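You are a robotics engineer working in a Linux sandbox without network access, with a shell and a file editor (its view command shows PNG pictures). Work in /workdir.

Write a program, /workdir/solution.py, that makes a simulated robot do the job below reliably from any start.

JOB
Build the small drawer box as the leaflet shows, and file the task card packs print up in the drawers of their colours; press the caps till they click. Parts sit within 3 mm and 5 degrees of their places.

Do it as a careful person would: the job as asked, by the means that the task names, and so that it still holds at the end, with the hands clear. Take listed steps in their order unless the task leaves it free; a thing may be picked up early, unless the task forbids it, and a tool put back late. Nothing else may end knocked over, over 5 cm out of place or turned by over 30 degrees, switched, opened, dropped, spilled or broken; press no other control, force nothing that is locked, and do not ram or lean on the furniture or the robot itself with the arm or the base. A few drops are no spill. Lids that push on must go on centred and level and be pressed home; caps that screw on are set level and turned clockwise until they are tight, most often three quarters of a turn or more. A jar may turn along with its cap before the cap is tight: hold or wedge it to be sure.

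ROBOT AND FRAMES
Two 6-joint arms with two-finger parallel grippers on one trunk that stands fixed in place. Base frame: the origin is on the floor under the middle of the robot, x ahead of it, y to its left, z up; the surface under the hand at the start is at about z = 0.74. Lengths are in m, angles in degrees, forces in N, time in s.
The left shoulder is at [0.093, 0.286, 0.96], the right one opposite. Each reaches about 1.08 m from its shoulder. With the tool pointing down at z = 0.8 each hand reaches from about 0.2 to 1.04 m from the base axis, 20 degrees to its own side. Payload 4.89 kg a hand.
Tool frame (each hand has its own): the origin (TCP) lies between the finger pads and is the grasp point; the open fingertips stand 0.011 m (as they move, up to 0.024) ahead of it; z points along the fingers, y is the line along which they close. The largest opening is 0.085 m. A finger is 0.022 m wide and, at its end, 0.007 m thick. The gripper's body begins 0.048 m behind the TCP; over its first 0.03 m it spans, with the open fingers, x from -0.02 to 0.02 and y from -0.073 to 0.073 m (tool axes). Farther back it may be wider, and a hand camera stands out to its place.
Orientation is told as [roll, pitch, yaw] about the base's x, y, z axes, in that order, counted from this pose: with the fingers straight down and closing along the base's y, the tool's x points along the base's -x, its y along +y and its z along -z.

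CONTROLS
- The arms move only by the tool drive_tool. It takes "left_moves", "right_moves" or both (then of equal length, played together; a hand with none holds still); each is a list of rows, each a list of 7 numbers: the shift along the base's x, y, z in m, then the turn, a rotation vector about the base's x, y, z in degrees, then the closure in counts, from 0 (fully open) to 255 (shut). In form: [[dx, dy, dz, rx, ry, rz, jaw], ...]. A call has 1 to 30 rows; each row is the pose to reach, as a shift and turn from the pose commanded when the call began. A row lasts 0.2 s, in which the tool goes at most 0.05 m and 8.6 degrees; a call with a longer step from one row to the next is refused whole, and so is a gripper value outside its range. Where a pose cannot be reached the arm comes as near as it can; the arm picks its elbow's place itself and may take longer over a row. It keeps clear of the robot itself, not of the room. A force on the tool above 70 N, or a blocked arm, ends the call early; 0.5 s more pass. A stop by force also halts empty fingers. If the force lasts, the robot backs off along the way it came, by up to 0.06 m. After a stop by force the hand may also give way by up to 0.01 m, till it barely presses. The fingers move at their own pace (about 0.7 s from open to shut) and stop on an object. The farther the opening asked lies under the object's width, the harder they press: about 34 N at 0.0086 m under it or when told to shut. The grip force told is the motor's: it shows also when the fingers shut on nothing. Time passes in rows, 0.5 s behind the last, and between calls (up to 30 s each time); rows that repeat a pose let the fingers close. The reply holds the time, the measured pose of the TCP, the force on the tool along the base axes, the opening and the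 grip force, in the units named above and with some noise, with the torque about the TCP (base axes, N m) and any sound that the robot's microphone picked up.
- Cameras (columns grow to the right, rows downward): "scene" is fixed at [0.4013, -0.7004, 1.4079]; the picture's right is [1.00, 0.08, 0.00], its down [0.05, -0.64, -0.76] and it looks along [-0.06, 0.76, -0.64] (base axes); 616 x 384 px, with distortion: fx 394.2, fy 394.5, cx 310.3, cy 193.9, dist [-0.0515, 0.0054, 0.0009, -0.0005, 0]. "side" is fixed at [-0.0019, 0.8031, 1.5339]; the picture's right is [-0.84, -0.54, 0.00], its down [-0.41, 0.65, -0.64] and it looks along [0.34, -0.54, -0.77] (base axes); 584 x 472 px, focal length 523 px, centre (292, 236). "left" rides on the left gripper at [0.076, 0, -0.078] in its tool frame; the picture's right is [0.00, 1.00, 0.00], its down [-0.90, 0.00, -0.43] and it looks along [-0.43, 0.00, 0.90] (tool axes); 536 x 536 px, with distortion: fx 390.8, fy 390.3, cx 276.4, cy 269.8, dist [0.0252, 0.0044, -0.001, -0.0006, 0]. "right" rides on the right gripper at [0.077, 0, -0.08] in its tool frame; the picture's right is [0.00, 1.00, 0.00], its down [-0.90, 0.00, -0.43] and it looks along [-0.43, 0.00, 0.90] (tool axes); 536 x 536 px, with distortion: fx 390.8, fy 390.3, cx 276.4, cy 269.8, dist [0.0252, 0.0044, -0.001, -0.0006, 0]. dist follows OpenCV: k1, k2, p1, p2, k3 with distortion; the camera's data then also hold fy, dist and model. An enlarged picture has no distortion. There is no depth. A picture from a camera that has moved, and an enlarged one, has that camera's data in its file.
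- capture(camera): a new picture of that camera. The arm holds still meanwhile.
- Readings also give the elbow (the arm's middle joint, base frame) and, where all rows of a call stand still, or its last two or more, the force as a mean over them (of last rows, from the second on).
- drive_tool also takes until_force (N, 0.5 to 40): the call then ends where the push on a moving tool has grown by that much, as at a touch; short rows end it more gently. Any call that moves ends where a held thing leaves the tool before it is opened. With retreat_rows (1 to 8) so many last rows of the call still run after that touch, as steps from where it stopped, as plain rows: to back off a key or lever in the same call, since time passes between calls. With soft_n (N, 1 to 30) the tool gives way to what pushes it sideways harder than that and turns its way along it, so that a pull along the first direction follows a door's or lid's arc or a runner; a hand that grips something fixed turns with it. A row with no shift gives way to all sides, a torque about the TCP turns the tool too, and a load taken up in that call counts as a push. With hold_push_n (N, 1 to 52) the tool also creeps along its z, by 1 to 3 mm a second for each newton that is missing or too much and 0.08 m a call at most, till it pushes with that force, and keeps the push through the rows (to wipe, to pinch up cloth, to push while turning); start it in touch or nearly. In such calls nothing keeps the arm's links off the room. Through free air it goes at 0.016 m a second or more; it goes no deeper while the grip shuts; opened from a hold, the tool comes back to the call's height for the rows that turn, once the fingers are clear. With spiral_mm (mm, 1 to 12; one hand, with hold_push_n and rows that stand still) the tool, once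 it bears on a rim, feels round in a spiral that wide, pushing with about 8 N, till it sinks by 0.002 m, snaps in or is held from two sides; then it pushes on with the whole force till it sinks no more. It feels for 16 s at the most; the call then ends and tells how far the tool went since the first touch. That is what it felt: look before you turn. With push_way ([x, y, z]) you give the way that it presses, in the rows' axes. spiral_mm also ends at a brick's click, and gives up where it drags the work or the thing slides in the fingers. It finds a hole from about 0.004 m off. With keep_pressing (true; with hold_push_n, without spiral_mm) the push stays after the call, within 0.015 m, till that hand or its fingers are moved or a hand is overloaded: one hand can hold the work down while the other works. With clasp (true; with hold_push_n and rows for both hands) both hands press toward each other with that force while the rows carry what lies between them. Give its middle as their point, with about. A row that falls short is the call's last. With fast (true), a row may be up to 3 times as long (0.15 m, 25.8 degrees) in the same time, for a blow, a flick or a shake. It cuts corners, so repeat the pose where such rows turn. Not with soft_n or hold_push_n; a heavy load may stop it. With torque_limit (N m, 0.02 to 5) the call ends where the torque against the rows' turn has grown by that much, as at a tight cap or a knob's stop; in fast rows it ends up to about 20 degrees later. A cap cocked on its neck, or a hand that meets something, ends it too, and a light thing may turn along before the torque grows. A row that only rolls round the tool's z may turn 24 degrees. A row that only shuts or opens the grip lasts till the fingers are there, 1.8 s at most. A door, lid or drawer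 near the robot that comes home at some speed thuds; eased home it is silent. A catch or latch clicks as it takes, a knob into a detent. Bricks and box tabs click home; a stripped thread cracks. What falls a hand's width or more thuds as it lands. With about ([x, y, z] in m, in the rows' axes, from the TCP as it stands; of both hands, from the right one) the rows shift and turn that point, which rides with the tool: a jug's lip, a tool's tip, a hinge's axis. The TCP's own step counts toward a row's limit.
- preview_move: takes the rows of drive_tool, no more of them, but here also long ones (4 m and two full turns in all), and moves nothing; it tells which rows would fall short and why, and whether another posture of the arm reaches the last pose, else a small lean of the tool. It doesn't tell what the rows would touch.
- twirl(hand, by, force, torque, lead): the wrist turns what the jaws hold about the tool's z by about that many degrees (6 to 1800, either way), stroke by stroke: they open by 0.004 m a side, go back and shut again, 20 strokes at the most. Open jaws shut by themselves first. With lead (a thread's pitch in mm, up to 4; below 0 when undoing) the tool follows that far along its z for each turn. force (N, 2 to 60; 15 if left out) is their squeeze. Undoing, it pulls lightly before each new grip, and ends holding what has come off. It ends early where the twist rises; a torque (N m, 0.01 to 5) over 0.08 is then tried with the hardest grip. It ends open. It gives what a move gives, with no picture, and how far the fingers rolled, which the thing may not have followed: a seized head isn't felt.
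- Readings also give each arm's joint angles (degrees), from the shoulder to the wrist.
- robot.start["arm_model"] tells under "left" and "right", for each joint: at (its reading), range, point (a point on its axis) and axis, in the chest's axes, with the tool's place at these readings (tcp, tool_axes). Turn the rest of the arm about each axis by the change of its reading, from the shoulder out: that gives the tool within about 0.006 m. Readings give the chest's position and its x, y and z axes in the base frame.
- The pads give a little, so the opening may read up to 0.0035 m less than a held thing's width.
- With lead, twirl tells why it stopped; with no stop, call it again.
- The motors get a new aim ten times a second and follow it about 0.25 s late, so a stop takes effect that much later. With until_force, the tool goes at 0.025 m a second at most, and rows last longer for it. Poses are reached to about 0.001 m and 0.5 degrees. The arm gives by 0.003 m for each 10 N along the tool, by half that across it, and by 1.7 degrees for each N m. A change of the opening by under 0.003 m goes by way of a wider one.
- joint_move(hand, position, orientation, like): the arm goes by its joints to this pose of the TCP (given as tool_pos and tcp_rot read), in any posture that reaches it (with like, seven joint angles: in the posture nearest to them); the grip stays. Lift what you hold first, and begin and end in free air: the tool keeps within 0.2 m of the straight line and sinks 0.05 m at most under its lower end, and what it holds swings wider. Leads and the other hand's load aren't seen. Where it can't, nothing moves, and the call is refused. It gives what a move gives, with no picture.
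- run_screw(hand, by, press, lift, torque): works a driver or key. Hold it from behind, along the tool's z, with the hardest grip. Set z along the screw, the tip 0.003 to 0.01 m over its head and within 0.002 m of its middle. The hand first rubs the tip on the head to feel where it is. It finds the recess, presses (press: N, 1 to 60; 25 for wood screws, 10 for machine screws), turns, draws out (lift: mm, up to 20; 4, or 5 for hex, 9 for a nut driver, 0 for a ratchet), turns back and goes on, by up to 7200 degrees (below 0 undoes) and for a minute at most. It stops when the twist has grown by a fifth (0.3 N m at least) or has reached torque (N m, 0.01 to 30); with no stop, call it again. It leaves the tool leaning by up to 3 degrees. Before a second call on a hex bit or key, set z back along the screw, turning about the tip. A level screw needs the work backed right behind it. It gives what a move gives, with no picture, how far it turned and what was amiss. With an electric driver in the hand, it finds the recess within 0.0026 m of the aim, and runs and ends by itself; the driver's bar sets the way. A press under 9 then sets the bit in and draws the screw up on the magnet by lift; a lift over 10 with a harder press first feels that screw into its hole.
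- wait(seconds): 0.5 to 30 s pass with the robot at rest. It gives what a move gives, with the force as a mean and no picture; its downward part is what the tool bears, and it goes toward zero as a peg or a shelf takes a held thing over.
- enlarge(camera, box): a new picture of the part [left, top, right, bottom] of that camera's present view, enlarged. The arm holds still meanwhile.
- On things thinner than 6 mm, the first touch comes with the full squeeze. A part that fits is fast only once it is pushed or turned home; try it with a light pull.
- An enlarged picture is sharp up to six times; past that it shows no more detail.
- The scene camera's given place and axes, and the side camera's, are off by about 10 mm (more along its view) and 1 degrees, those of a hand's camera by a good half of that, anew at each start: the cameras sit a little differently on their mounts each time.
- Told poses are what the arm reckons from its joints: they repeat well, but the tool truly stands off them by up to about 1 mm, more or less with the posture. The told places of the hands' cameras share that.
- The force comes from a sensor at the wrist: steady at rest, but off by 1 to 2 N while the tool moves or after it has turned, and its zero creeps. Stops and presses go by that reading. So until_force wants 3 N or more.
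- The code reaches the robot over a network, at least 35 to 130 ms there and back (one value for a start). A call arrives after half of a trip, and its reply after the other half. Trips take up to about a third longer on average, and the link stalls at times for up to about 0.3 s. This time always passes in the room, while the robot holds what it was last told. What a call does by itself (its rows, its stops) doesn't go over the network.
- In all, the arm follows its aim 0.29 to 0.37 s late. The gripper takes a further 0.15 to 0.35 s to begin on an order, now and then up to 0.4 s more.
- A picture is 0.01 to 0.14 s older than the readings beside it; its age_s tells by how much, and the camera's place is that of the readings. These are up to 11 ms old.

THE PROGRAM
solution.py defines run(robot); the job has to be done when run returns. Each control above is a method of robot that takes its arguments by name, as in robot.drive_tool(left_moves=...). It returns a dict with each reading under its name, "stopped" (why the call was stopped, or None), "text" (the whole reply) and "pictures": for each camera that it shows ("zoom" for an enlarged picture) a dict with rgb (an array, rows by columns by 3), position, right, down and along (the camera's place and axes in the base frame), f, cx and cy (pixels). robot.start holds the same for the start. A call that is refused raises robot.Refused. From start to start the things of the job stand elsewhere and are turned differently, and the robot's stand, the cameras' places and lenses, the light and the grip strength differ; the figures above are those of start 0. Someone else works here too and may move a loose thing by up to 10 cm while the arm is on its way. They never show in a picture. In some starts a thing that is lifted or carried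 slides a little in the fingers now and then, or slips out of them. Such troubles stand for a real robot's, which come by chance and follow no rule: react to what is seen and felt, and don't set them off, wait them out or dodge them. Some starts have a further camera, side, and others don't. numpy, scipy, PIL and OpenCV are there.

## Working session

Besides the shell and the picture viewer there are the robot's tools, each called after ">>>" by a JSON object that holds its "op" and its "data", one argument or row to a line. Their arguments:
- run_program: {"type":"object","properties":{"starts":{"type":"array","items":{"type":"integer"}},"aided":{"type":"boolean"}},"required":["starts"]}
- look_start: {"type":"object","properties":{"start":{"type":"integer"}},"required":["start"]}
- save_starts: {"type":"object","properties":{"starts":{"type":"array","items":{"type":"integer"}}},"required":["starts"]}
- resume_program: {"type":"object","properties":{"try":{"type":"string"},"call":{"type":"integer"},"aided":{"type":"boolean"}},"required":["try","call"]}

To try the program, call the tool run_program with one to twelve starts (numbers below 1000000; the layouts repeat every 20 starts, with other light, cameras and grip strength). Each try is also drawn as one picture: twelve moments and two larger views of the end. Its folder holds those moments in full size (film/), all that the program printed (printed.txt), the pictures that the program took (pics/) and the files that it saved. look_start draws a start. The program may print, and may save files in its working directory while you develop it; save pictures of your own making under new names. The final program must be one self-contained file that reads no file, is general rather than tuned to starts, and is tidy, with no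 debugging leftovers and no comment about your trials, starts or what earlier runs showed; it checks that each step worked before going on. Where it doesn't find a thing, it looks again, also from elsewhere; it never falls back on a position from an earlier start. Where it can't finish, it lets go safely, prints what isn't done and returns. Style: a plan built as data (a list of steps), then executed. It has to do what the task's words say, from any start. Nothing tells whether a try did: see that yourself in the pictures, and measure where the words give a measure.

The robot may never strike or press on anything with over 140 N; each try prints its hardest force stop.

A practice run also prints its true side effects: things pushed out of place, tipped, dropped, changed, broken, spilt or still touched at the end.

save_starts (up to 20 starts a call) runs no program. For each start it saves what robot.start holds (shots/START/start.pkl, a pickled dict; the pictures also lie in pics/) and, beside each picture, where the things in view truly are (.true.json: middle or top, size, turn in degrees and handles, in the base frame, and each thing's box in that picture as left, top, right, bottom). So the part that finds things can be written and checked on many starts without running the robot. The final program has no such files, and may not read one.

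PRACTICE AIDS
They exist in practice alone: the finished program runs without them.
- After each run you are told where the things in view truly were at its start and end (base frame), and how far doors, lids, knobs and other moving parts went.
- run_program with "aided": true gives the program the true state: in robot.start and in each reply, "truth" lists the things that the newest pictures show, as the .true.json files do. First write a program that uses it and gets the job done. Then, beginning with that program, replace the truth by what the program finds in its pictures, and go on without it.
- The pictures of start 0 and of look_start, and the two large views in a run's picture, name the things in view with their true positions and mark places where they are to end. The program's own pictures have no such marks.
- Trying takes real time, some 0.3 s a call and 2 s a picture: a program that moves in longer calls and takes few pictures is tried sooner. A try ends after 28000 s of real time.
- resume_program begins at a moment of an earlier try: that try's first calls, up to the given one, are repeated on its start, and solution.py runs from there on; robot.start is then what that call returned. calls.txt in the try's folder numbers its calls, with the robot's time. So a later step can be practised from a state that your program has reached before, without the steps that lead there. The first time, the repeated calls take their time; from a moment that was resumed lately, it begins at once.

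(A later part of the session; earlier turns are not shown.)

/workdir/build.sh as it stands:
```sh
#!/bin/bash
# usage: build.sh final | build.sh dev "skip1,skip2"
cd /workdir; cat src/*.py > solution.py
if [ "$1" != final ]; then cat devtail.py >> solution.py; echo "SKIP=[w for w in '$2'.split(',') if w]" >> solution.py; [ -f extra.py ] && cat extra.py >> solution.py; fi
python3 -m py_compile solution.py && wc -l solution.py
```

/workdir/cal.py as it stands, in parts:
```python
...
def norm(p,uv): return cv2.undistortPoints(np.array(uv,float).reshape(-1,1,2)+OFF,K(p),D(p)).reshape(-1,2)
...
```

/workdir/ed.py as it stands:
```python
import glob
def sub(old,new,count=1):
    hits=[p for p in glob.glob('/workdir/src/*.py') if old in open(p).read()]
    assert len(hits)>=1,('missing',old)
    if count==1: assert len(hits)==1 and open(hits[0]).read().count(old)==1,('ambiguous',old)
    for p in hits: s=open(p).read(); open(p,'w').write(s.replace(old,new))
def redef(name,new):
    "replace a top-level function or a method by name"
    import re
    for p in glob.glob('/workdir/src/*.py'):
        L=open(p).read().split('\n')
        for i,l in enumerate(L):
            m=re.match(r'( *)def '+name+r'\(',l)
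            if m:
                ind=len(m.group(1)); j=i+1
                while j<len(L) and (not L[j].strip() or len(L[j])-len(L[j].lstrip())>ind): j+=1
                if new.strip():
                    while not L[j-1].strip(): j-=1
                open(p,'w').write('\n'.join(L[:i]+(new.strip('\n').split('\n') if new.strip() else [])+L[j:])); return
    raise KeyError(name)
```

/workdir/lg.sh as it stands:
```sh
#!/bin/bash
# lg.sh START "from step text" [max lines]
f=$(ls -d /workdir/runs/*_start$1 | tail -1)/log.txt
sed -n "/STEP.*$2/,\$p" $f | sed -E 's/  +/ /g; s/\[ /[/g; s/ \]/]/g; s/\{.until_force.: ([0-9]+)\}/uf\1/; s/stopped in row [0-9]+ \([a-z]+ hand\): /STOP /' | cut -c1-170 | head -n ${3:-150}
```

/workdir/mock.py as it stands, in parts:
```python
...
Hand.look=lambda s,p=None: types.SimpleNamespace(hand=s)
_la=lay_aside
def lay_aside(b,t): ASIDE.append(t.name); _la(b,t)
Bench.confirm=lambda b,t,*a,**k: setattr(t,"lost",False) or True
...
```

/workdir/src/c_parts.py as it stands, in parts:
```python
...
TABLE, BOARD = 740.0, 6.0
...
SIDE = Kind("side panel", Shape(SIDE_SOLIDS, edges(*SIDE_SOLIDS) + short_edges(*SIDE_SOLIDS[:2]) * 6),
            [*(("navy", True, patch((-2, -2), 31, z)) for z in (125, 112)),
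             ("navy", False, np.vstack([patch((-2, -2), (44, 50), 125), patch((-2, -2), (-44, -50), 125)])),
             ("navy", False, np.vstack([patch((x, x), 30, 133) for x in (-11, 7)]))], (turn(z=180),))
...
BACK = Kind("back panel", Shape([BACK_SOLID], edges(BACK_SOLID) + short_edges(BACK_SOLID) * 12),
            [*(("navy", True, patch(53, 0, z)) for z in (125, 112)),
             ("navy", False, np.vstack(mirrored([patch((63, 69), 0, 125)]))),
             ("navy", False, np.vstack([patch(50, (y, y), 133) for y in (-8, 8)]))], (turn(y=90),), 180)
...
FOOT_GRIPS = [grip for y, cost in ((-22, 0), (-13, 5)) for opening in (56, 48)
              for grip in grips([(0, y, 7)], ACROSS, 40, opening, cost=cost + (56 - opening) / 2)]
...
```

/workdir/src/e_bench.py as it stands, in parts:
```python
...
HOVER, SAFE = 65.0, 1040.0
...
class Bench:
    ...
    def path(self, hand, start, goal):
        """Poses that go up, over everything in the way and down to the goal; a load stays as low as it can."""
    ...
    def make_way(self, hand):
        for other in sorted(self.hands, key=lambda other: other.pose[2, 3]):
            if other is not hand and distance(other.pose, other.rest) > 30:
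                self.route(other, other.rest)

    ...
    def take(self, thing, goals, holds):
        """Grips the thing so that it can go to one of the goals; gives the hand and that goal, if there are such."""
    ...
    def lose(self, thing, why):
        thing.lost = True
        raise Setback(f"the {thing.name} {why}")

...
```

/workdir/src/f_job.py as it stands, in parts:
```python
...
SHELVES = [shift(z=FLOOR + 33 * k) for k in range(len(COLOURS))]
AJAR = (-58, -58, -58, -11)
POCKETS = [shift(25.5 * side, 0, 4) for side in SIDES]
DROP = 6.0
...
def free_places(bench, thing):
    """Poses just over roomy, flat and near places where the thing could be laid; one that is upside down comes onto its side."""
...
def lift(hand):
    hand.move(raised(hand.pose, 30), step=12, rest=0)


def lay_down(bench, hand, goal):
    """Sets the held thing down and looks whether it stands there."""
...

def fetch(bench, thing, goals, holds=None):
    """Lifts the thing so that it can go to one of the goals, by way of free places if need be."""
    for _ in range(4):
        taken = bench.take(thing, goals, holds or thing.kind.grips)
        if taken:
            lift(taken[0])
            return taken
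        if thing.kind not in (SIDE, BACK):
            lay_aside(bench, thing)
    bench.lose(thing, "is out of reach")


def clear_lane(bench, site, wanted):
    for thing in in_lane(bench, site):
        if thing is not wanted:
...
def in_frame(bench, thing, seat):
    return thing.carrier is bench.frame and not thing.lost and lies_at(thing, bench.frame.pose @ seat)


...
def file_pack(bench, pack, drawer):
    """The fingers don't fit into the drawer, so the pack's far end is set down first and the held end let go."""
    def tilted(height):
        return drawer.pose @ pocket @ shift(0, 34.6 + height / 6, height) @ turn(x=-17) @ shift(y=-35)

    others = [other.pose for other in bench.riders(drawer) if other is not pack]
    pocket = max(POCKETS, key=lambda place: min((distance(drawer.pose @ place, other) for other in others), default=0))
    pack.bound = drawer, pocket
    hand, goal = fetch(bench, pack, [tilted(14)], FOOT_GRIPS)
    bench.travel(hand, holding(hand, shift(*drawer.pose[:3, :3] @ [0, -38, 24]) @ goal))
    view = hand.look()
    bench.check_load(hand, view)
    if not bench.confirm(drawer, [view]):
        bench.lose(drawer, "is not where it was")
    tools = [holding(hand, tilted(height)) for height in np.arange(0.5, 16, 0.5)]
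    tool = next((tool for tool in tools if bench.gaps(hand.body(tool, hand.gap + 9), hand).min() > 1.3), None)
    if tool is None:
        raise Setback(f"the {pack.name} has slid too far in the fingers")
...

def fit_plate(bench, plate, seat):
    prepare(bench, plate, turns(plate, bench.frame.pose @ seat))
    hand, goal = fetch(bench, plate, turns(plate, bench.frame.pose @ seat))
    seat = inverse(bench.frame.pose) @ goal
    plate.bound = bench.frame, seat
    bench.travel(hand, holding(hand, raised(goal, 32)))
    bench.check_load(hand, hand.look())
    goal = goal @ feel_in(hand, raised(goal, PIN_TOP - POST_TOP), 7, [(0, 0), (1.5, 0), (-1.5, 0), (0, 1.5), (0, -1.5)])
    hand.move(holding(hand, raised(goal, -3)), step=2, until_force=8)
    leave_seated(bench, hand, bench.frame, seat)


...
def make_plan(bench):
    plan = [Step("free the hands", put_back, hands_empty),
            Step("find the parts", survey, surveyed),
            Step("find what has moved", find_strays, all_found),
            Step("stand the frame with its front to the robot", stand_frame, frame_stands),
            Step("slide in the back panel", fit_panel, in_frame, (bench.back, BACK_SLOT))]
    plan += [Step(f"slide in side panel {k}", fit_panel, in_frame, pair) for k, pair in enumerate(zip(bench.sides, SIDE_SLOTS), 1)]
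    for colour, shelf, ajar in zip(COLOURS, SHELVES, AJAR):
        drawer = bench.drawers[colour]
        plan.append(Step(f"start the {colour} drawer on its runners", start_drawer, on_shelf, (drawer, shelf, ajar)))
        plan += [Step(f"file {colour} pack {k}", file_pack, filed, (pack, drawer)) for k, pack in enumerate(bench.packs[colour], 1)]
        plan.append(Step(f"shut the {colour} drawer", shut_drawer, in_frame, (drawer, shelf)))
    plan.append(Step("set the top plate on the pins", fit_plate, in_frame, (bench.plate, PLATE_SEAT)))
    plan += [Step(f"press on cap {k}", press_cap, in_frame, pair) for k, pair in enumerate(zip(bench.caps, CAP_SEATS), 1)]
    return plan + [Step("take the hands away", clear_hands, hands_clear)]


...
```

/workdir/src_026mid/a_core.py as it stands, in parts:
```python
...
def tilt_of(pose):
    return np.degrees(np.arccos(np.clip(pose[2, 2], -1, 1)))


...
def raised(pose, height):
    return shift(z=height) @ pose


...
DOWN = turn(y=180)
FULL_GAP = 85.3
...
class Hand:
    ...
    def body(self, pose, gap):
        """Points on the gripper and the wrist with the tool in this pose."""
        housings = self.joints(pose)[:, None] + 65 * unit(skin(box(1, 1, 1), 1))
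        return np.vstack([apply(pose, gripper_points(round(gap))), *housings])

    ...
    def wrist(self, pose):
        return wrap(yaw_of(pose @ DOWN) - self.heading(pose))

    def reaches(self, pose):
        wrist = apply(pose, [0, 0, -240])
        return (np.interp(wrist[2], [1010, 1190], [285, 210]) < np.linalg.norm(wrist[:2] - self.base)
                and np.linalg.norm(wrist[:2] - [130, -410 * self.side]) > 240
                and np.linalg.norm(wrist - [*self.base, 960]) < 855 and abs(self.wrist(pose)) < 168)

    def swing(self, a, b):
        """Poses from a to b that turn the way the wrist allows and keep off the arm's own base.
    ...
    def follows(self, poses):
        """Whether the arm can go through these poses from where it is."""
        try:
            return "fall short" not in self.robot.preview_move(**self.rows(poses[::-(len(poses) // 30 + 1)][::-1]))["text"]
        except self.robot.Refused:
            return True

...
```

```bash
cd /workdir && cat > /tmp/e.py <<'EOF'
import sys; sys.path.insert(0,'/workdir')
from ed import *
redef('choose','''
    def ways(self, thing, start, goals, holds):
        """Each hand, grip and goal by which the thing can go on from this pose; those with the most room come first."""
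        def crowding(hand, tool, opening):
            points = hand.body(tool, opening)
            gaps = self.gaps(points, thing)
            return np.inf if min(gaps.min(), points[:, 2].min() - TABLE + 1) < 0.5 else np.sum((12 - gaps).clip(0) ** 2) / 10

        def suits(hand, tool):
            return tilt_of(tool @ DOWN) < 52 and hand.reaches(tool) and hand.reaches(raised(tool, HOVER))

        options = []
        for grip, hand in itertools.product(holds, self.hands):
            tool = start @ grip.pose
            cost = grip.cost + 2 * self.tried[thing, grip] ** 2 + crowding(hand, tool, grip.opening) if suits(hand, tool) else np.inf
            for goal in goals if cost < np.inf else []:
                end = goal @ grip.pose
                if suits(hand, end):
                    effort = (abs(hand.wrist(tool)) + 2 * abs(hand.wrist(end))) / 120 + np.linalg.norm(tool[:2, 3] - hand.base) / 100
                    options.append([cost + effort, False, hand, grip, goal])
        while options:
            options.sort(key=lambda option: option[0])
            cost, complete, hand, grip, goal = options.pop(0)
            if not complete:
                options.append([cost + crowding(hand, goal @ grip.pose, min(grip.width + 8, FULL_GAP)), True, hand, grip, goal])
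            elif cost < np.inf:
                yield hand, grip, goal

    def choose(self, thing, goals, holds):
        """The best hand, grip and goal that the arm can manage, if there are such."""
        for hand, grip, goal in self.ways(thing, thing.pose, goals, holds):
            tool, end = thing.pose @ grip.pose, goal @ grip.pose
            self.make_way(hand)
            if hand.follows(hand.swing(hand.pose, tool)[::-3][::-1] + hand.swing(tool, end)[::-3][::-1]):
                return hand, grip, goal
        return None
''')
redef('lay_aside','''
def lay_aside(bench, thing, preferred=()):
    taken = bench.take(thing, preferred, thing.kind.grips) or bench.take(thing, free_places(bench, thing), thing.kind.grips)
    if not taken:
        bench.lose(thing, "is out of reach")
    hand, goal = taken
    lift(hand)
    lay_down(bench, hand, raised(goal, -DROP))
''')
redef('fetch','''
def fetch(bench, thing, goals, holds=None):
    """Lifts the thing so that it can go to one of the goals, by way of free places if need be."""
    holds = holds or thing.kind.grips
    for _ in range(4):
        taken = bench.take(thing, goals, holds)
        if taken:
            lift(taken[0])
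            return taken
        if thing.kind not in (SIDE, BACK):
            places = free_places(bench, thing)
            lay_aside(bench, thing, [place for place in places if any(bench.ways(thing, raised(place, -DROP), goals, holds))])
    bench.lose(thing, "is out of reach")
''')
sub('AJAR = (-58, -58, -58, -11)','AJAR = (-58, -58, -58, -5)')
sub('[tilted(14)], FOOT_GRIPS','[tilted(7)], FOOT_GRIPS')
sub('[0, -38, 24]','[0, -38, 31]')
sub('''def fit_plate(''','''def is_shut(bench, drawer, shelf):
    return in_frame(bench, drawer, shelf) and drawer.offset[1, 3] > -1.8


def fit_plate(''')
sub('shut_drawer, in_frame,','shut_drawer, is_shut,')
EOF
python3 /tmp/e.py && ./build.sh dev "" && (python3 mock.py 0 1 2 3 4 > /tmp/m.txt 2>&1 &); python3 mock.py 5 6 7 8 9; sleep 20; cat /tmp/m.txt
```

```text
1928 solution.py
5 FAIL file blue pack 1 TypeError('lay_aside() takes 2 positional arguments but 3 were given') [array([ 259.74, -214.98,  744.52,    1.06,   -7.48,   10.9 ]), array([512.58,  95.66, 851.  ,   1.57,  -1.57, -89.99])] [517.58  95.66 740.     0.     0.   -90.  ]
5 1 ['pink pack'] [517.58  95.66] rows 2299 cpu 19
6 FAIL file green pack 2 TypeError('lay_aside() takes 2 positional arguments but 3 were given') [array([ 290.57, -198.08,  746.07,    1.17,    0.79,  -48.79]), array([486.82, 143.9 , 752.  ,   1.57,  -1.57, -89.99])] [544.82 143.9  740.     0.     0.   -90.  ]
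6 0 [] [544.82 143.9 ] rows 863 cpu 15
7 FAIL file pink pack 1 TypeError('lay_aside() takes 2 positional arguments but 3 were given') [array([ 221.45, -274.56,  744.81,    4.47,   -6.03,  -65.4 ]), array([378.21, 149.63, 818.  ,   1.57,  -1.57, -89.99])] [436.21 149.63 740.     0.     0.   -90.  ]
7 2 ['green drawer', 'blue pack'] [436.21 149.63] rows 1874 cpu 19
8 1 ['green pack'] [571.9  176.25] rows 3256 cpu 19
9 2 ['green pack', 'cap'] [495.37  25.41] rows 3305 cpu 16
0 FAIL file green pack 2 TypeError('lay_aside() takes 2 positional arguments but 3 were given') [array([ 359.61, -315.73,  742.93,    6.41,    6.59,  -93.2 ]), array([366.43, 150.44, 752.  ,   1.57,  -1.57, -89.99])] [424.43 150.44 740.     0.     0.   -90.  ]
0 2 ['blue pack', 'cap'] [424.43 150.44] rows 937 cpu 15
1 FAIL file green pack 2 TypeError('lay_aside() takes 2 positional arguments but 3 were given') [array([ 275.14, -332.61,  745.36,    0.8 ,    0.05,  -92.16]), array([419.03,  -1.51, 752.  ,   1.57,  -1.57, -89.99])] [477.03  -1.51 740.     0.     0.   -90.  ]
1 0 [] [477.03  -1.51] rows 794 cpu 11
2 FAIL file yellow pack 2 TypeError('lay_aside() takes 2 positional arguments but 3 were given') [array([ 231.47, -434.62,  739.89,    1.17,   -0.29,  149.74]), array([433.83,  98.51, 785.  ,   1.57,  -1.57, -89.99])] [491.83  98.51 740.     0.     0.   -90.  ]
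2 1 ['cap'] [491.83  98.51] rows 1485 cpu 16
3 FAIL file pink pack 1 TypeError('lay_aside() takes 2 positional arguments but 3 were given') [array([ 323.18, -209.39,  745.21,   -0.09,  -14.35,   -1.07]), array([549.52, 194.83, 818.  ,   1.57,  -1.57, -89.99])] [607.52 194.83 740.     0.     0.   -90.  ]
3 0 [] [607.52 194.83] rows 1857 cpu 19
4 FAIL start the yellow drawer on its runners TypeError('lay_aside() takes 2 positional arguments but 3 were given') [array([328.27, 518.95, 745.95,  -0.44,  -0.39, -68.82])] [441.9  210.27 740.     0.     0.   -90.  ]
4 1 ['pink drawer'] [441.9  210.27] rows 1131 cpu 7
```

```bash
cd /workdir && sed -i 's/def lay_aside(b,t): ASIDE.append(t.name); _la(b,t)/def lay_aside(b,t,*a): ASIDE.append(t.name); _la(b,t,*a)/' mock.py && (python3 mock.py 0 1 2 3 > /tmp/m.txt 2>&1 &); python3 mock.py 4 5 6 7; sleep 20; cat /tmp/m.txt
```

```text
4 1 ['pink drawer', 'yellow drawer', 'pink pack', 'blue drawer'] [441.9  210.27] rows 3383 cpu 27
5 1 ['pink pack', 'blue pack'] [517.58  95.66] rows 3307 cpu 26
6 0 ['green pack'] [544.82 143.9 ] rows 3214 cpu 25
7 2 ['green drawer', 'blue pack', 'pink pack'] [436.21 149.63] rows 3293 cpu 27
```

```bash
cd /workdir && sleep 15; cat /tmp/m.txt; cp -r src src_027
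```

```text
0 2 ['blue pack', 'cap', 'green pack', 'pink pack'] [424.43 150.44] rows 3586 cpu 37
1 0 ['green pack', 'yellow pack', 'pink pack'] [477.03  -1.51] rows 3196 cpu 38
2 1 ['cap', 'yellow pack', 'pink pack'] [491.83  98.51] rows 3429 cpu 32
3 0 ['pink pack'] [607.52 194.83] rows 3256 cpu 19
```

>>> {"op": "run_program", "data": {
  "starts": [1,2,5,8,13,3],
  "aided": true
}}

```text
start 1: the program ran to its end; ended at 1822 s after 1049 calls; force stops 0; side effects: none; picture: runs/027_start1/film.png
truly, at the start (base frame, m): drawer box frame middle [0.417, -0.002, 0.818], turned -32.0 degrees; side panel middle [0.485, -0.174, 0.81], turned -90.0 degrees; side panel middle [0.485, -0.254, 0.81], turned -90.0 degrees; back panel middle [0.485, -0.212, 0.81], turned -90.0 degrees; green card drawer middle [0.416, 0.18, 0.76], turned -90.0 degrees; green task card pack middle [0.275, -0.333, 0.755], turned -92.0 degrees; green task card pack middle [0.28, -0.551, 0.749], turned 73.0 degrees; yellow card drawer middle [0.265, 0.37, 0.76], turned 123.0 degrees; yellow task card pack middle [0.261, 0.033, 0.749], turned -21.0 degrees; yellow task card pack middle [0.228, -0.23, 0.755], turned -87.0 degrees; pink card drawer middle [0.419, 0.399, 0.76], turned -96.0 degrees; pink task card pack middle [0.388, -0.31, 0.755], turned 81.0 degrees; pink task card pack middle [0.355, -0.129, 0.753], turned 100.0 degrees; blue card drawer middle [0.291, 0.18, 0.76], turned -90.0 degrees; blue task card pack middle [0.378, -0.485, 0.752], turned 136.0 degrees; blue task card pack middle [0.242, -0.076, 0.749], turned -142.0 degrees
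truly, at the end (base frame, m): drawer box frame middle [0.496, 0.002, 0.818], turned -87.0 degrees; side panel middle [0.406, 0.31, 0.78], turned 49.0 degrees; side panel middle [0.553, 0.284, 0.758], turned -108.0 degrees; back panel middle [0.543, 0.005, 0.816], turned 3.0 degrees; green card drawer middle [0.487, 0.002, 0.766], turned -86.0 degrees; green task card pack middle [0.497, -0.021, 0.765], turned -89.0 degrees; green task card pack middle [0.493, 0.028, 0.765], turned -86.0 degrees; yellow card drawer middle [0.434, 0.251, 0.76], turned -1.0 degrees; yellow task card pack middle [0.463, 0.255, 0.759], turned -1.0 degrees; yellow task card pack middle [0.3, -0.246, 0.755], turned -87.0 degrees; pink card drawer middle [0.419, 0.399, 0.76], turned -95.0 degrees; pink task card pack middle [0.388, -0.31, 0.755], turned 81.0 degrees; pink task card pack middle [0.355, -0.128, 0.753], turned 100.0 degrees; blue card drawer middle [0.292, 0.18, 0.76], turned -90.0 degrees; blue task card pack middle [0.378, -0.486, 0.752], turned 136.0 degrees; blue task card pack middle [0.242, -0.076, 0.749], turned -142.0 degrees
While trying to slide in side panel 1: something slipped out of the right hand.
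While trying to start the green drawer on its runners: the frame has caught the green drawer at its opening.
While trying to file green pack 1: something slipped out of the right hand.
While trying to file green pack 1: the green pack does not sit in its place.
While trying to file green pack 1: the green pack is out of reach.
While trying to file green pack 1: the green pack is out of reach.
While trying to file green pack 1: the green pack is out of reach.
While trying to file yellow pack 2: the yellow drawer is in the way of the pack.
While trying to start the yellow drawer on its runners: the yellow drawer is not where it was seen.
While trying to start the yellow drawer on its runners: the yellow drawer is not where it was seen.
While trying to start the yellow drawer on its runners: the yellow drawer does not lie where it was put.
While trying to find what has moved: the yellow drawer is not to be seen.
While trying to find what has moved: the yellow drawer is not to be seen.
While trying to find what has moved: the yellow drawer is not to be seen.
While trying to find what has moved: the yellow drawer is not to be seen.
While trying to find what has moved: the yellow drawer is not to be seen.
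While trying to find what has moved: the yellow drawer is not to be seen.
Not done: find what has moved; start the yellow drawer on its runners; file yellow pack 2; shut the yellow drawer; start the pink drawer on its runners; file pink pack 1; file pink pack 2; shut the pink drawer; start the blue drawer on its runners; file blue pack 1; file blue pack 2; shut the blue drawer; set the top plate on the pins; press on cap 1; press on cap 2; press on cap 3; press on cap 4.

start 2: the program ran to its end; ended at 976 s after 580 calls; force stops 0; side effects: none; picture: runs/027_start2/film.png
truly, at the start (base frame, m): drawer box frame middle [0.472, 0.088, 0.818], turned -77.0 degrees; side panel middle [0.485, -0.074, 0.81], turned -90.0 degrees; side panel middle [0.485, -0.154, 0.81], turned -90.0 degrees; back panel middle [0.485, -0.112, 0.81], turned -90.0 degrees; green card drawer middle [0.416, 0.28, 0.76], turned -90.0 degrees; green task card pack middle [0.266, 0.073, 0.749], turned 122.0 degrees; green task card pack middle [0.524, -0.25, 0.755], turned 38.0 degrees; yellow card drawer middle [0.455, 0.476, 0.76], turned 94.0 degrees; yellow task card pack middle [0.302, -0.012, 0.749], turned 77.0 degrees; yellow task card pack middle [0.232, -0.434, 0.749], turned 150.0 degrees; pink card drawer middle [0.663, 0.432, 0.754], turned 174.0 degrees; pink task card pack middle [0.211, -0.274, 0.753], turned 11.0 degrees; pink task card pack middle [0.271, -0.075, 0.755], turned -87.0 degrees; blue card drawer middle [0.271, 0.237, 0.76], turned -19.0 degrees; blue task card pack middle [0.266, -0.193, 0.755], turned 83.0 degrees; blue task card pack middle [0.423, -0.239, 0.755], turned -79.0 degrees
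truly, at the end (base frame, m): drawer box frame middle [0.489, 0.099, 0.818], turned -90.0 degrees; side panel middle [0.489, 0.045, 0.816], turned 90.0 degrees; side panel middle [0.489, 0.153, 0.816], turned -90.0 degrees; back panel middle [0.537, 0.099, 0.816], turned 0.0 degrees; green card drawer middle [0.481, 0.098, 0.766], turned -90.0 degrees; green task card pack middle [0.489, 0.124, 0.765], turned -89.0 degrees; green task card pack middle [0.489, 0.072, 0.765], turned -91.0 degrees; yellow card drawer middle [0.43, 0.099, 0.798], turned -90.0 degrees; yellow task card pack middle [0.437, 0.074, 0.797], turned -90.0 degrees; yellow task card pack middle [0.433, 0.124, 0.797], turned -90.0 degrees; pink card drawer middle [0.663, 0.432, 0.754], turned 174.0 degrees; pink task card pack middle [0.211, -0.274, 0.753], turned 11.0 degrees; pink task card pack middle [0.271, -0.075, 0.755], turned -87.0 degrees; blue card drawer middle [0.271, 0.237, 0.76], turned -19.0 degrees; blue task card pack middle [0.266, -0.193, 0.755], turned 83.0 degrees; blue task card pack middle [0.423, -0.239, 0.755], turned -79.0 degrees
While trying to shut the yellow drawer: the yellow drawer is not to be seen in its place.
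While trying to start the yellow drawer on its runners: the yellow drawer is not where it was seen.
While trying to start the yellow drawer on its runners: the yellow drawer is not where it was seen.
While trying to start the yellow drawer on its runners: the yellow drawer is not where it was seen.
While trying to start the yellow drawer on its runners: the yellow drawer is not where it was seen.
While trying to start the yellow drawer on its runners: the yellow drawer is not where it was seen.
While trying to start the yellow drawer on its runners: the yellow drawer is not where it was seen.
Not done: start the yellow drawer on its runners; shut the yellow drawer; start the pink drawer on its runners; file pink pack 1; file pink pack 2; shut the pink drawer; start the blue drawer on its runners; file blue pack 1; file blue pack 2; shut the blue drawer; set the top plate on the pins; press on cap 1; press on cap 2; press on cap 3; press on cap 4.

start 5: the program ran to its end; ended at 865 s after 550 calls; force stops 0; side effects: none; picture: runs/027_start5/film.png
truly, at the start (base frame, m): drawer box frame middle [0.438, 0.086, 0.818], turned -53.0 degrees; side panel middle [0.527, -0.071, 0.81], turned -86.0 degrees; side panel middle [0.533, -0.151, 0.81], turned -86.0 degrees; back panel middle [0.53, -0.109, 0.81], turned -86.0 degrees; green card drawer middle [0.466, 0.28, 0.76], turned -90.0 degrees; green task card pack middle [0.436, -0.18, 0.755], turned -148.0 degrees; green task card pack middle [0.287, 0.046, 0.749], turned -129.0 degrees; yellow card drawer middle [0.32, 0.425, 0.76], turned -173.0 degrees; yellow task card pack middle [0.348, -0.079, 0.755], turned 41.0 degrees; yellow task card pack middle [0.45, -0.309, 0.755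], turned -170.0 degrees; pink card drawer middle [0.466, 0.43, 0.76], turned -90.0 degrees; pink task card pack middle [0.363, -0.27, 0.755], turned 110.0 degrees; pink task card pack middle [0.595, 0.052, 0.749], turned 3.0 degrees; blue card drawer middle [0.341, 0.28, 0.76], turned -90.0 degrees; blue task card pack middle [0.258, -0.216, 0.752], turned 11.0 degrees; blue task card pack middle [0.372, -0.389, 0.752], turned 63.0 degrees
truly, at the end (base frame, m): drawer box frame middle [0.518, 0.097, 0.818], turned -90.0 degrees; side panel middle [0.518, 0.151, 0.816], turned -90.0 degrees; side panel middle [0.518, 0.042, 0.816], turned 90.0 degrees; back panel middle [0.565, 0.097, 0.816], turned -1.0 degrees; green card drawer middle [0.509, 0.097, 0.766], turned -90.0 degrees; green task card pack middle [0.516, 0.072, 0.765], turned -91.0 degrees; green task card pack middle [0.517, 0.122, 0.765], turned -88.0 degrees; yellow card drawer middle [0.456, 0.097, 0.798], turned -91.0 degrees; yellow task card pack middle [0.464, 0.073, 0.797], turned -92.0 degrees; yellow task card pack middle [0.462, 0.121, 0.797], turned -91.0 degrees; pink card drawer middle [0.466, 0.43, 0.76], turned -90.0 degrees; pink task card pack middle [0.363, -0.27, 0.755], turned 110.0 degrees; pink task card pack middle [0.724, 0.375, 0.749], turned 93.0 degrees; blue card drawer middle [0.341, 0.28, 0.76], turned -90.0 degrees; blue task card pack middle [0.258, -0.216, 0.752], turned 11.0 degrees; blue task card pack middle [0.372, -0.389, 0.752], turned 63.0 degrees
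While trying to shut the yellow drawer: the yellow drawer is not to be seen in its place.
While trying to start the yellow drawer on its runners: the yellow drawer is not where it was seen.
While trying to start the yellow drawer on its runners: the yellow drawer is not where it was seen.
While trying to start the yellow drawer on its runners: the yellow drawer is not where it was seen.
While trying to start the yellow drawer on its runners: the yellow drawer is not where it was seen.
While trying to start the yellow drawer on its runners: the yellow drawer is not where it was seen.
While trying to start the yellow drawer on its runners: the yellow drawer is not where it was seen.
Not done: start the yellow drawer on its runners; shut the yellow drawer; start the pink drawer on its runners; file pink pack 1; file pink pack 2; shut the pink drawer; start the blue drawer on its runners; file blue pack 1; file blue pack 2; shut the blue drawer; set the top plate on the pins; press on cap 1; press on cap 2; press on cap 3; press on cap 4.

start 8: the program ran to its end; ended at 1435 s after 894 calls; force stops 0; side effects: none; picture: runs/027_start8/film.png
truly, at the start (base frame, m): drawer box frame middle [0.631, 0.156, 0.818], turned 84.0 degrees; side panel middle [0.635, 0.026, 0.81], turned -90.0 degrees; side panel middle [0.635, -0.054, 0.81], turned -90.0 degrees; back panel middle [0.635, -0.012, 0.81], turned -90.0 degrees; green card drawer middle [0.566, 0.38, 0.76], turned -90.0 degrees; green task card pack middle [0.379, -0.063, 0.755], turned -84.0 degrees; green task card pack middle [0.463, 0.145, 0.749], turned 32.0 degrees; yellow card drawer middle [0.433, 0.579, 0.76], turned -113.0 degrees; yellow task card pack middle [0.483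, -0.215, 0.755], turned 92.0 degrees; yellow task card pack middle [0.531, -0.054, 0.755], turned 100.0 degrees; pink card drawer middle [0.566, 0.53, 0.76], turned -90.0 degrees; pink task card pack middle [0.423, -0.341, 0.749], turned 87.0 degrees; pink task card pack middle [0.675, -0.106, 0.755], turned -107.0 degrees; blue card drawer middle [0.393, 0.426, 0.76], turned -101.0 degrees; blue task card pack middle [0.547, -0.319, 0.749], turned -81.0 degrees; blue task card pack middle [0.52, -0.133, 0.755], turned -88.0 degrees
truly, at the end (base frame, m): drawer box frame middle [0.597, 0.181, 0.818], turned -80.0 degrees; side panel middle [0.588, 0.235, 0.816], turned -80.0 degrees; side panel middle [0.606, 0.128, 0.816], turned 100.0 degrees; back panel middle [0.644, 0.189, 0.816], turned 10.0 degrees; green card drawer middle [0.583, 0.178, 0.766], turned -80.0 degrees; green task card pack middle [0.586, 0.204, 0.765], turned -79.0 degrees; green task card pack middle [0.594, 0.154, 0.765], turned -81.0 degrees; yellow card drawer middle [0.503, 0.163, 0.772], turned -74.0 degrees; yellow task card pack middle [0.512, 0.14, 0.773], turned -74.0 degrees; yellow task card pack middle [0.498, 0.187, 0.771], turned -74.0 degrees; pink card drawer middle [0.567, 0.53, 0.76], turned -90.0 degrees; pink task card pack middle [0.423, -0.341, 0.749], turned 87.0 degrees; pink task card pack middle [0.675, -0.106, 0.755], turned -107.0 degrees; blue card drawer middle [0.393, 0.426, 0.76], turned -101.0 degrees; blue task card pack middle [0.547, -0.319, 0.749], turned -81.0 degrees; blue task card pack middle [0.52, -0.133, 0.755], turned -88.0 degrees
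While trying to slide in side panel 1: the side panel does not go in.
While trying to start the green drawer on its runners: the frame has caught the green drawer at its opening.
While trying to start the yellow drawer on its runners: something slipped out of the left hand.
While trying to file yellow pack 1: the yellow pack is not where it was seen.
While trying to shut the yellow drawer: the yellow drawer does not sit in its place.
While trying to shut the yellow drawer: the yellow drawer is not to be seen in its place.
While trying to start the yellow drawer on its runners: the yellow drawer is not where it was seen.
While trying to start the yellow drawer on its runners: the yellow drawer is not where it was seen.
While trying to start the yellow drawer on its runners: the yellow drawer is not where it was seen.
While trying to start the yellow drawer on its runners: the yellow drawer is not where it was seen.
While trying to start the yellow drawer on its runners: the yellow drawer is not where it was seen.
While trying to start the yellow drawer on its runners: the yellow drawer is not where it was seen.
Not done: start the yellow drawer on its runners; shut the yellow drawer; start the pink drawer on its runners; file pink pack 1; file pink pack 2; shut the pink drawer; start the blue drawer on its runners; file blue pack 1; file blue pack 2; shut the blue drawer; set the top plate on the pins; press on cap 1; press on cap 2; press on cap 3; press on cap 4.

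start 13: the program ran to its end; ended at 637 s after 335 calls; force stops 0; side effects: none; picture: runs/027_start13/film.png
truly, at the start (base frame, m): drawer box frame middle [0.528, 0.155, 0.818], turned -96.0 degrees; side panel middle [0.535, -0.024, 0.81], turned -90.0 degrees; side panel middle [0.535, -0.104, 0.81], turned -90.0 degrees; back panel middle [0.535, -0.062, 0.81], turned -90.0 degrees; green card drawer middle [0.483, 0.328, 0.76], turned -89.0 degrees; green task card pack middle [0.423, 0.027, 0.752], turned 93.0 degrees; green task card pack middle [0.281, -0.314, 0.753], turned 98.0 degrees; yellow card drawer middle [0.307, 0.552, 0.76], turned -34.0 degrees; yellow task card pack middle [0.332, 0.022, 0.753], turned -75.0 degrees; yellow task card pack middle [0.303, -0.097, 0.755], turned 132.0 degrees; pink card drawer middle [0.625, 0.415, 0.758], turned -87.0 degrees; pink task card pack middle [0.309, -0.228, 0.755], turned 90.0 degrees; pink task card pack middle [0.396, 0.126, 0.749], turned 27.0 degrees; blue card drawer middle [0.341, 0.347, 0.76], turned -17.0 degrees; blue task card pack middle [0.485, -0.381, 0.749], turned -106.0 degrees; blue task card pack middle [0.42, -0.183, 0.755], turned -88.0 degrees
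truly, at the end (base frame, m): drawer box frame middle [0.487, 0.146, 0.818], turned -90.0 degrees; side panel middle [0.488, 0.2, 0.816], turned -90.0 degrees; side panel middle [0.487, 0.091, 0.816], turned 90.0 degrees; back panel middle [0.535, 0.146, 0.816], turned 0.0 degrees; green card drawer middle [0.419, 0.144, 0.766], turned -88.0 degrees; green task card pack middle [0.431, 0.122, 0.765], turned -89.0 degrees; green task card pack middle [0.281, -0.314, 0.753], turned 98.0 degrees; yellow card drawer middle [0.307, 0.552, 0.76], turned -34.0 degrees; yellow task card pack middle [0.332, 0.022, 0.753], turned -75.0 degrees; yellow task card pack middle [0.303, -0.097, 0.755], turned 132.0 degrees; pink card drawer middle [0.625, 0.415, 0.758], turned -87.0 degrees; pink task card pack middle [0.309, -0.228, 0.755], turned 90.0 degrees; pink task card pack middle [0.504, 0.47, 0.755], turned 117.0 degrees; blue card drawer middle [0.341, 0.347, 0.76], turned -17.0 degrees; blue task card pack middle [0.485, -0.381, 0.749], turned -106.0 degrees; blue task card pack middle [0.42, -0.183, 0.755], turned -88.0 degrees
While trying to start the green drawer on its runners: the green drawer is not where it was seen.
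While trying to file green pack 1: the green pack does not sit in its place.
While trying to file green pack 1: the green pack is out of reach.
While trying to file green pack 1: the green pack is out of reach.
While trying to file green pack 1: the green pack is out of reach.
While trying to file green pack 1: the green pack is out of reach.
While trying to file green pack 1: the green pack is out of reach.
Not done: file green pack 1; file green pack 2; shut the green drawer; start the yellow drawer on its runners; file yellow pack 1; file yellow pack 2; shut the yellow drawer; start the pink drawer on its runners; file pink pack 1; file pink pack 2; shut the pink drawer; start the blue drawer on its runners; file blue pack 1; file blue pack 2; shut the blue drawer; set the top plate on the pins; press on cap 1; press on cap 2; press on cap 3; press on cap 4.

start 3: the program ran to its end; ended at 1446 s after 810 calls; force stops 0; side effects: none; picture: runs/027_start3/film.png
truly, at the start (base frame, m): drawer box frame middle [0.508, 0.185, 0.818], turned -108.0 degrees; side panel middle [0.585, 0.026, 0.81], turned -90.0 degrees; side panel middle [0.585, -0.054, 0.81], turned -90.0 degrees; back panel middle [0.585, -0.012, 0.81], turned -90.0 degrees; green card drawer middle [0.684, 0.568, 0.757], turned 84.0 degrees; green task card pack middle [0.35, -0.135, 0.755], turned 102.0 degrees; green task card pack middle [0.375, 0.133, 0.749], turned 91.0 degrees; yellow card drawer middle [0.373, 0.578, 0.76], turned 143.0 degrees; yellow task card pack middle [0.32, 0.041, 0.754], turned 69.0 degrees; yellow task card pack middle [0.422, -0.298, 0.749], turned 106.0 degrees; pink card drawer middle [0.533, 0.577, 0.76], turned 52.0 degrees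; pink task card pack middle [0.32, -0.21, 0.754], turned -1.0 degrees; pink task card pack middle [0.481, -0.083, 0.755], turned -11.0 degrees; blue card drawer middle [0.441, 0.359, 0.76], turned 21.0 degrees; blue task card pack middle [0.367, 0.207, 0.749], turned 59.0 degrees; blue task card pack middle [0.469, -0.209, 0.755], turned 61.0 degrees
truly, at the end (base frame, m): drawer box frame middle [0.606, 0.195, 0.818], turned -91.0 degrees; side panel middle [0.608, 0.25, 0.816], turned -91.0 degrees; side panel middle [0.606, 0.141, 0.816], turned 89.0 degrees; back panel middle [0.654, 0.195, 0.816], turned 179.0 degrees; green card drawer middle [0.598, 0.195, 0.766], turned -91.0 degrees; green task card pack middle [0.605, 0.22, 0.765], turned -90.0 degrees; green task card pack middle [0.605, 0.17, 0.765], turned -92.0 degrees; yellow card drawer middle [0.598, 0.196, 0.799], turned -91.0 degrees; yellow task card pack middle [0.605, 0.221, 0.798], turned -89.0 degrees; yellow task card pack middle [0.604, 0.172, 0.798], turned -93.0 degrees; pink card drawer middle [0.6, 0.195, 0.832], turned -91.0 degrees; pink task card pack middle [0.607, 0.172, 0.831], turned -93.0 degrees; pink task card pack middle [0.607, 0.22, 0.831], turned -89.0 degrees; blue card drawer middle [0.597, 0.195, 0.865], turned -91.0 degrees; blue task card pack middle [0.606, 0.17, 0.864], turned -91.0 degrees; blue task card pack middle [0.606, 0.22, 0.864], turned -91.0 degrees
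While trying to shut the yellow drawer: the yellow drawer is not to be seen in its place.
While trying to file pink pack 1: the pink pack does not sit in its place.
The box is built and the packs are filed.
```

View /workdir/runs/027_start3/film.png

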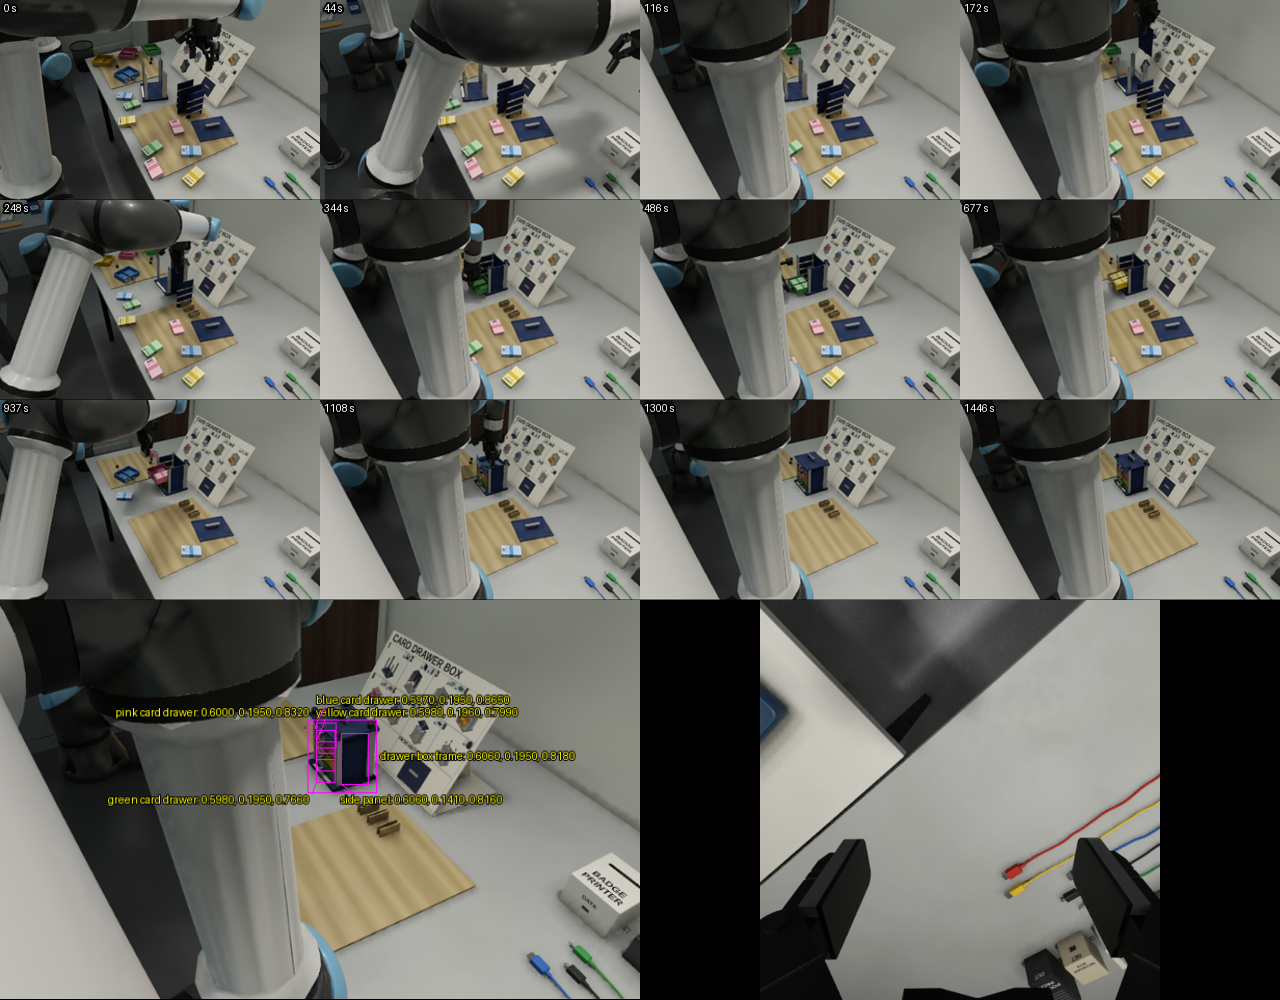

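```bash
cd /workdir; ./lg.sh 2 "shut the yellow" 26; ./lg.sh 5 "shut the yellow" 22; ./lg.sh 8 "shut the yellow" 44
```

```text
STEP shut the yellow drawer t=1057 cpu=101 call=403
 #405 route r [295.2 -809.8 1080.3] F[-0.4 0.9 0.4] g85.1 
 #406 route r [290.1 -850.1 1079.8] F[-0.1 1.1 0.6] g85.1 
 #408 route l [558.3 219. 1040.1] F[-0.8 1.4 3.3] g85.1 
 #411 route l [558.5 -19.6 1039.9] F[0.6 1.9 1.6] g85.1 
 fit296 sweep frame x1 s=0.94 n=1597 d=[0.5 -0.7 0.3 -0.1 0. 0.] at [488.8 99.3 740.3]
 #414 route l [349.9 99.3 855.1] F[0.7 0.3 -0.1] g85.1 
 #415 shut_drawer l [349.9 99.3 855.2] F[0.6 0.3 -0.2] g35.6 
 #416 shut_drawer l [352.5 98.9 815.5] F[0.6 0.5 -0.4] g35.6 
 #417 shut_drawer l [365.5 99.3 814.8] F[0.4 0.2 -0.1] g35.6 uf5 STOP the force on the tool changed by as much as was asked; the c 
 #418 shut_drawer l [353.6 99.5 815.2] F[0.2 0.7 0.] g35.6 
 fit297 shut_drawer drawer v[89] s=0.95 n=222 d=[-0.2 4. -1.5 4.5 -0. -0.2] at [433.5 99.5 783.5]
 #420 shut_drawer l [369.4 99.4 815.3] F[0.4 -0.1 -0.2] g35.6 uf5 STOP the force on the tool changed by as much as was asked; the c 
 #421 shut_drawer l [356.8 99.5 815.4] F[0.3 -0.5 0.] g35.6 
 fit298 shut_drawer drawer v[90] s=0.97 n=220 d=[0. 4.2 -1. 4.2 -0.2 -0.1] at [437.6 99.2 784.]
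 #423 shut_drawer l [372.6 99.1 815.] F[-0.7 0. 0.1] g35.6 uf5 STOP the force on the tool changed by as much as was asked; the c 
 #424 shut_drawer l [360.3 99.3 815.3] F[0.2 -0.4 0.1] g35.6 
 fit299 shut_drawer drawer v[91] s=0.96 n=220 d=[0.2 2.8 -0.7 3.8 -0.2 -0.2] at [439.4 99.1 784.3]
 #426 shut_drawer l [345.1 99.6 814.9] F[-0.5 0. -0.5] g35.6 
 #427 rise l [345. 99.7 880.] F[-0.6 0.6 0.] g35.6 
 #428 rise l [345. 99.6 880.3] F[-0.4 0. -0.4] g85.1 
 #430 route l [463.3 89.3 1039.7] F[-1.5 0.2 0.] g85.1 
 #433 route l [354.7 26.2 1040.4] F[-0.6 0.4 0.5] g85.1 
 #436 route l [386.8 146.6 1039.5] F[-1.8 1.3 3.] g85.1 
 #437 route l [407.3 225.1 1040.3] F[-2.2 0.9 4.1] g85.1 
 fit300 check_seated frame v[92, 93, 94] s=0.82 n=1732 d=[0.1 0.5 0.1 -0.1 0. 0.] at [489.5 99.1 740.1]
STEP shut the yellow drawer t=943 cpu=80 call=371
 #373 route r [296.1 -809.3 1080.2] F[-0.3 0.4 0.] g85.1 
 #374 route r [290.9 -850. 1080.1] F[0.1 0.2 0.] g85.1 
 #376 route l [584.7 214.3 1039.9] F[0. 0.5 1.] g84.8 
 #379 route l [517.4 69.6 1040.] F[0.7 0.9 -0.6] g84.8 
 fit275 sweep frame x1 s=0.95 n=1411 d=[-0. -0.4 0. -0. -0. -0.1] at [517. 96.5 740.]
 #382 route l [432.6 87. 1040.1] F[3.9 -1. 4.6] g84.8 
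 #383 route l [378.7 98.2 854.9] F[5.6 -1.5 6.3] g84.8 
 #384 shut_drawer l [378.7 98.2 855.] F[5.3 -1.2 6.3] g35.6 
 #385 shut_drawer l [382. 97.4 815.] F[5.4 -1.3 6.7] g35.6 
 #386 shut_drawer l [394.3 97.7 814.8] F[0. -0.1 -0.4] g35.6 uf5 STOP the force on the tool changed by as much as was asked; the c 
 #387 shut_drawer l [382.2 98.7 814.9] F[0.5 -0.4 -0.4] g35.6 
 fit276 shut_drawer drawer v[83] s=0.97 n=230 d=[0.2 2.8 -1.7 4.4 -0.1 0.2] at [461.1 96.9 783.3]
 #389 shut_drawer l [396.1 97.8 814.9] F[-0.5 0.3 -0.3] g35.6 uf5 STOP the force on the tool changed by as much as was asked; the c 
 #390 shut_drawer l [384.4 97.6 816.1] F[-0.4 0.3 -0.4] g35.6 
 fit277 shut_drawer drawer v[84] s=0.99 n=233 d=[0.5 2.6 -1.3 4.2 0.3 0.1] at [462.7 96.5 783.7]
 #392 shut_drawer l [398.1 97.9 814.7] F[-0.7 -0.5 -0.3] g35.6 uf5 STOP the force on the tool changed by as much as was asked; the c 
 #393 shut_drawer l [386.3 97.6 816.1] F[0.2 -0.3 -0.2] g35.6 
 fit278 shut_drawer drawer v[85] s=0.99 n=229 d=[0.4 3.5 -1.1 3.8 0. -0.1] at [465.6 96.6 783.9]
 #395 shut_drawer l [371.4 98. 814.8] F[-0.3 -0.2 -0.4] g35.6 
 #396 rise l [370.7 98.3 879.6] F[-0.3 -0.5 -0.5] g35.6 
 #397 rise l [370.7 98.3 879.7] F[0.1 -0.7 -0.3] g85.1 
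STEP shut the yellow drawer t=1466 cpu=157 call=603
 #605 route r [315.4 -728.8 1080.6] F[2.7 1.1 -0.3] g84.8 
 #606 route r [289.7 -850.6 1079.9] F[2.2 0.8 0.2] g84.8 
 #608 route l [715.9 253.1 1040.] F[-0.8 -0.4 0.1] g84.8 
 #611 route l [595.7 158.2 1040.1] F[-0.2 -1.5 -1.] g84.8 
 fit471 sweep frame x1 s=0.98 n=1311 d=[0.3 0.6 0.1 0.1 -0. -0.] at [596.9 181.3 740.1]
 #614 route l [506.8 157.3 1040.5] F[0. 1.1 0.5] g84.8 
 #615 route l [455. 157.6 854.9] F[0.9 1.4 1.5] g84.8 
 #616 shut_drawer l [455.8 157. 855.1] F[0.7 1.9 1.2] g36.0 
 #617 shut_drawer l [456.8 157.8 815.1] F[0.8 1.5 2.] g36.0 
 #618 shut_drawer l [472.2 159.7 814.5] F[0.1 -0.1 -0.3] g36.0 uf5 STOP the force on the tool changed by as much as was asked; the c 
 #619 shut_drawer l [460.6 158.7 815.] F[0.6 -0.3 -0.8] g36.0 
 fit472 shut_drawer drawer v[128] s=0.97 n=237 d=[-0.5 2.9 -2.4 4.7 0.1 -0.3] at [538.1 171.7 782.6]
 #621 shut_drawer l [474.3 160.7 814.9] F[0. -0.4 0.2] g36.0 uf5 STOP the force on the tool changed by as much as was asked; the c 
 #622 shut_drawer l [462.1 158.4 815.1] F[0. 0. 0.6] g36.0 
 fit473 shut_drawer drawer v[129] s=0.97 n=234 d=[-0.5 3.4 -2.1 4.1 0. -0.1] at [540.7 172.2 782.9]
 #624 shut_drawer l [477.5 160.8 815.4] F[-0.1 -0.2 0.4] g36.0 uf5 STOP the force on the tool changed by as much as was asked; the c 
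 #625 shut_drawer l [465.4 158.5 815.] F[0.2 0. 0.2] g36.0 
 fit474 shut_drawer drawer v[130] s=0.97 n=232 d=[-0.1 1.9 -2. 4. 0.1 -0.1] at [542.5 172.1 783.]
 #627 shut_drawer l [449.7 156.5 815.1] F[-0.2 -0.1 -0.1] g36.0 
 #628 rise l [449.6 156.3 880.6] F[-0.2 -0.3 -0.1] g36.0 
 #629 rise l [449.7 156.2 880.7] F[0.2 -0.2 -0.3] g85.3 
 #631 route l [519.8 138.3 1039.5] F[0.3 -0.4 -0.1] g85.3 
 #634 route l [514.9 243.1 1040.] F[-1.2 -2.2 -1.3] g85.3 
 #635 route l [512.7 306.4 1040.] F[-1.5 -3. -3.] g85.3 
 #638 route l [586.4 150.2 1039.9] F[-0.6 -3. -2.] g85.3 
 fit475 check_seated frame v[131, 132, 133] s=0.83 n=1829 d=[-0.4 -0.1 -0. -0.1 0. 0.] at [596.6 181.7 740.]
 fit476 check_seated drawer v[131, 133, 132] s=0.63 n=453 d=[-0.4 -5.6 0.1 0.9 0.2 0.] at [591. 181. 785.1]
 FAIL shut the yellow drawer : Setback('the yellow drawer does not sit in its place') ['shut_drawer:1732', 'check_seated:1535']
STEP shut the yellow drawer t=1527 cpu=160 call=639
 #641 route l [595.2 321.7 1040.4] F[-1.2 -2.7 -2.7] g85.3 
 #644 route l [595.1 158. 1039.5] F[-1. -3.2 -2.1] g85.3 
 fit477 sweep frame x1 s=0.92 n=1259 d=[0.1 0.3 -0.4 0.1 -0. -0.] at [596.9 181.6 739.6]
 #647 route l [543.6 164.3 1039.9] F[-0.5 -0.2 -0.8] g85.3 
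 #648 route l [512.1 167.2 855.1] F[-0.1 -0.3 -0.2] g85.3 
 #649 shut_drawer l [512.1 167.2 855.2] F[0.5 -0.2 0.2] g35.6 
 #650 shut_drawer l [513.2 166.2 825.9] F[-6.8 0. 28.7] g37.2 
 #651 shut_drawer l [515.3 166.7 828.1] F[-0.5 -0.1 6.5] g35.6 uf5 STOP the force on the tool changed by as much as was asked; the c 
 #652 shut_drawer l [499. 163.9 817.8] F[-4.7 -0.8 13.2] g36.0 
 fit478 shut_drawer drawer v[136] s=0.45 n=111 d=[-2.3 7.1 1.9 2.3 -1.2 0.2] at [580.9 181.1 786.9]
 #654 shut_drawer l [483. 163. 811.3] F[1.8 -0.2 3.1] g35.6 
 #655 rise l [481.9 162.8 874.9] F[-0.2 0.5 -0.6] g35.6 
 #656 rise l [481.9 162.8 874.9] F[-0.5 0.4 -0.2] g85.3 
 #658 route l [519. 138.2 1040.7] F[-0.4 0.1 -0.3] g85.3 
```

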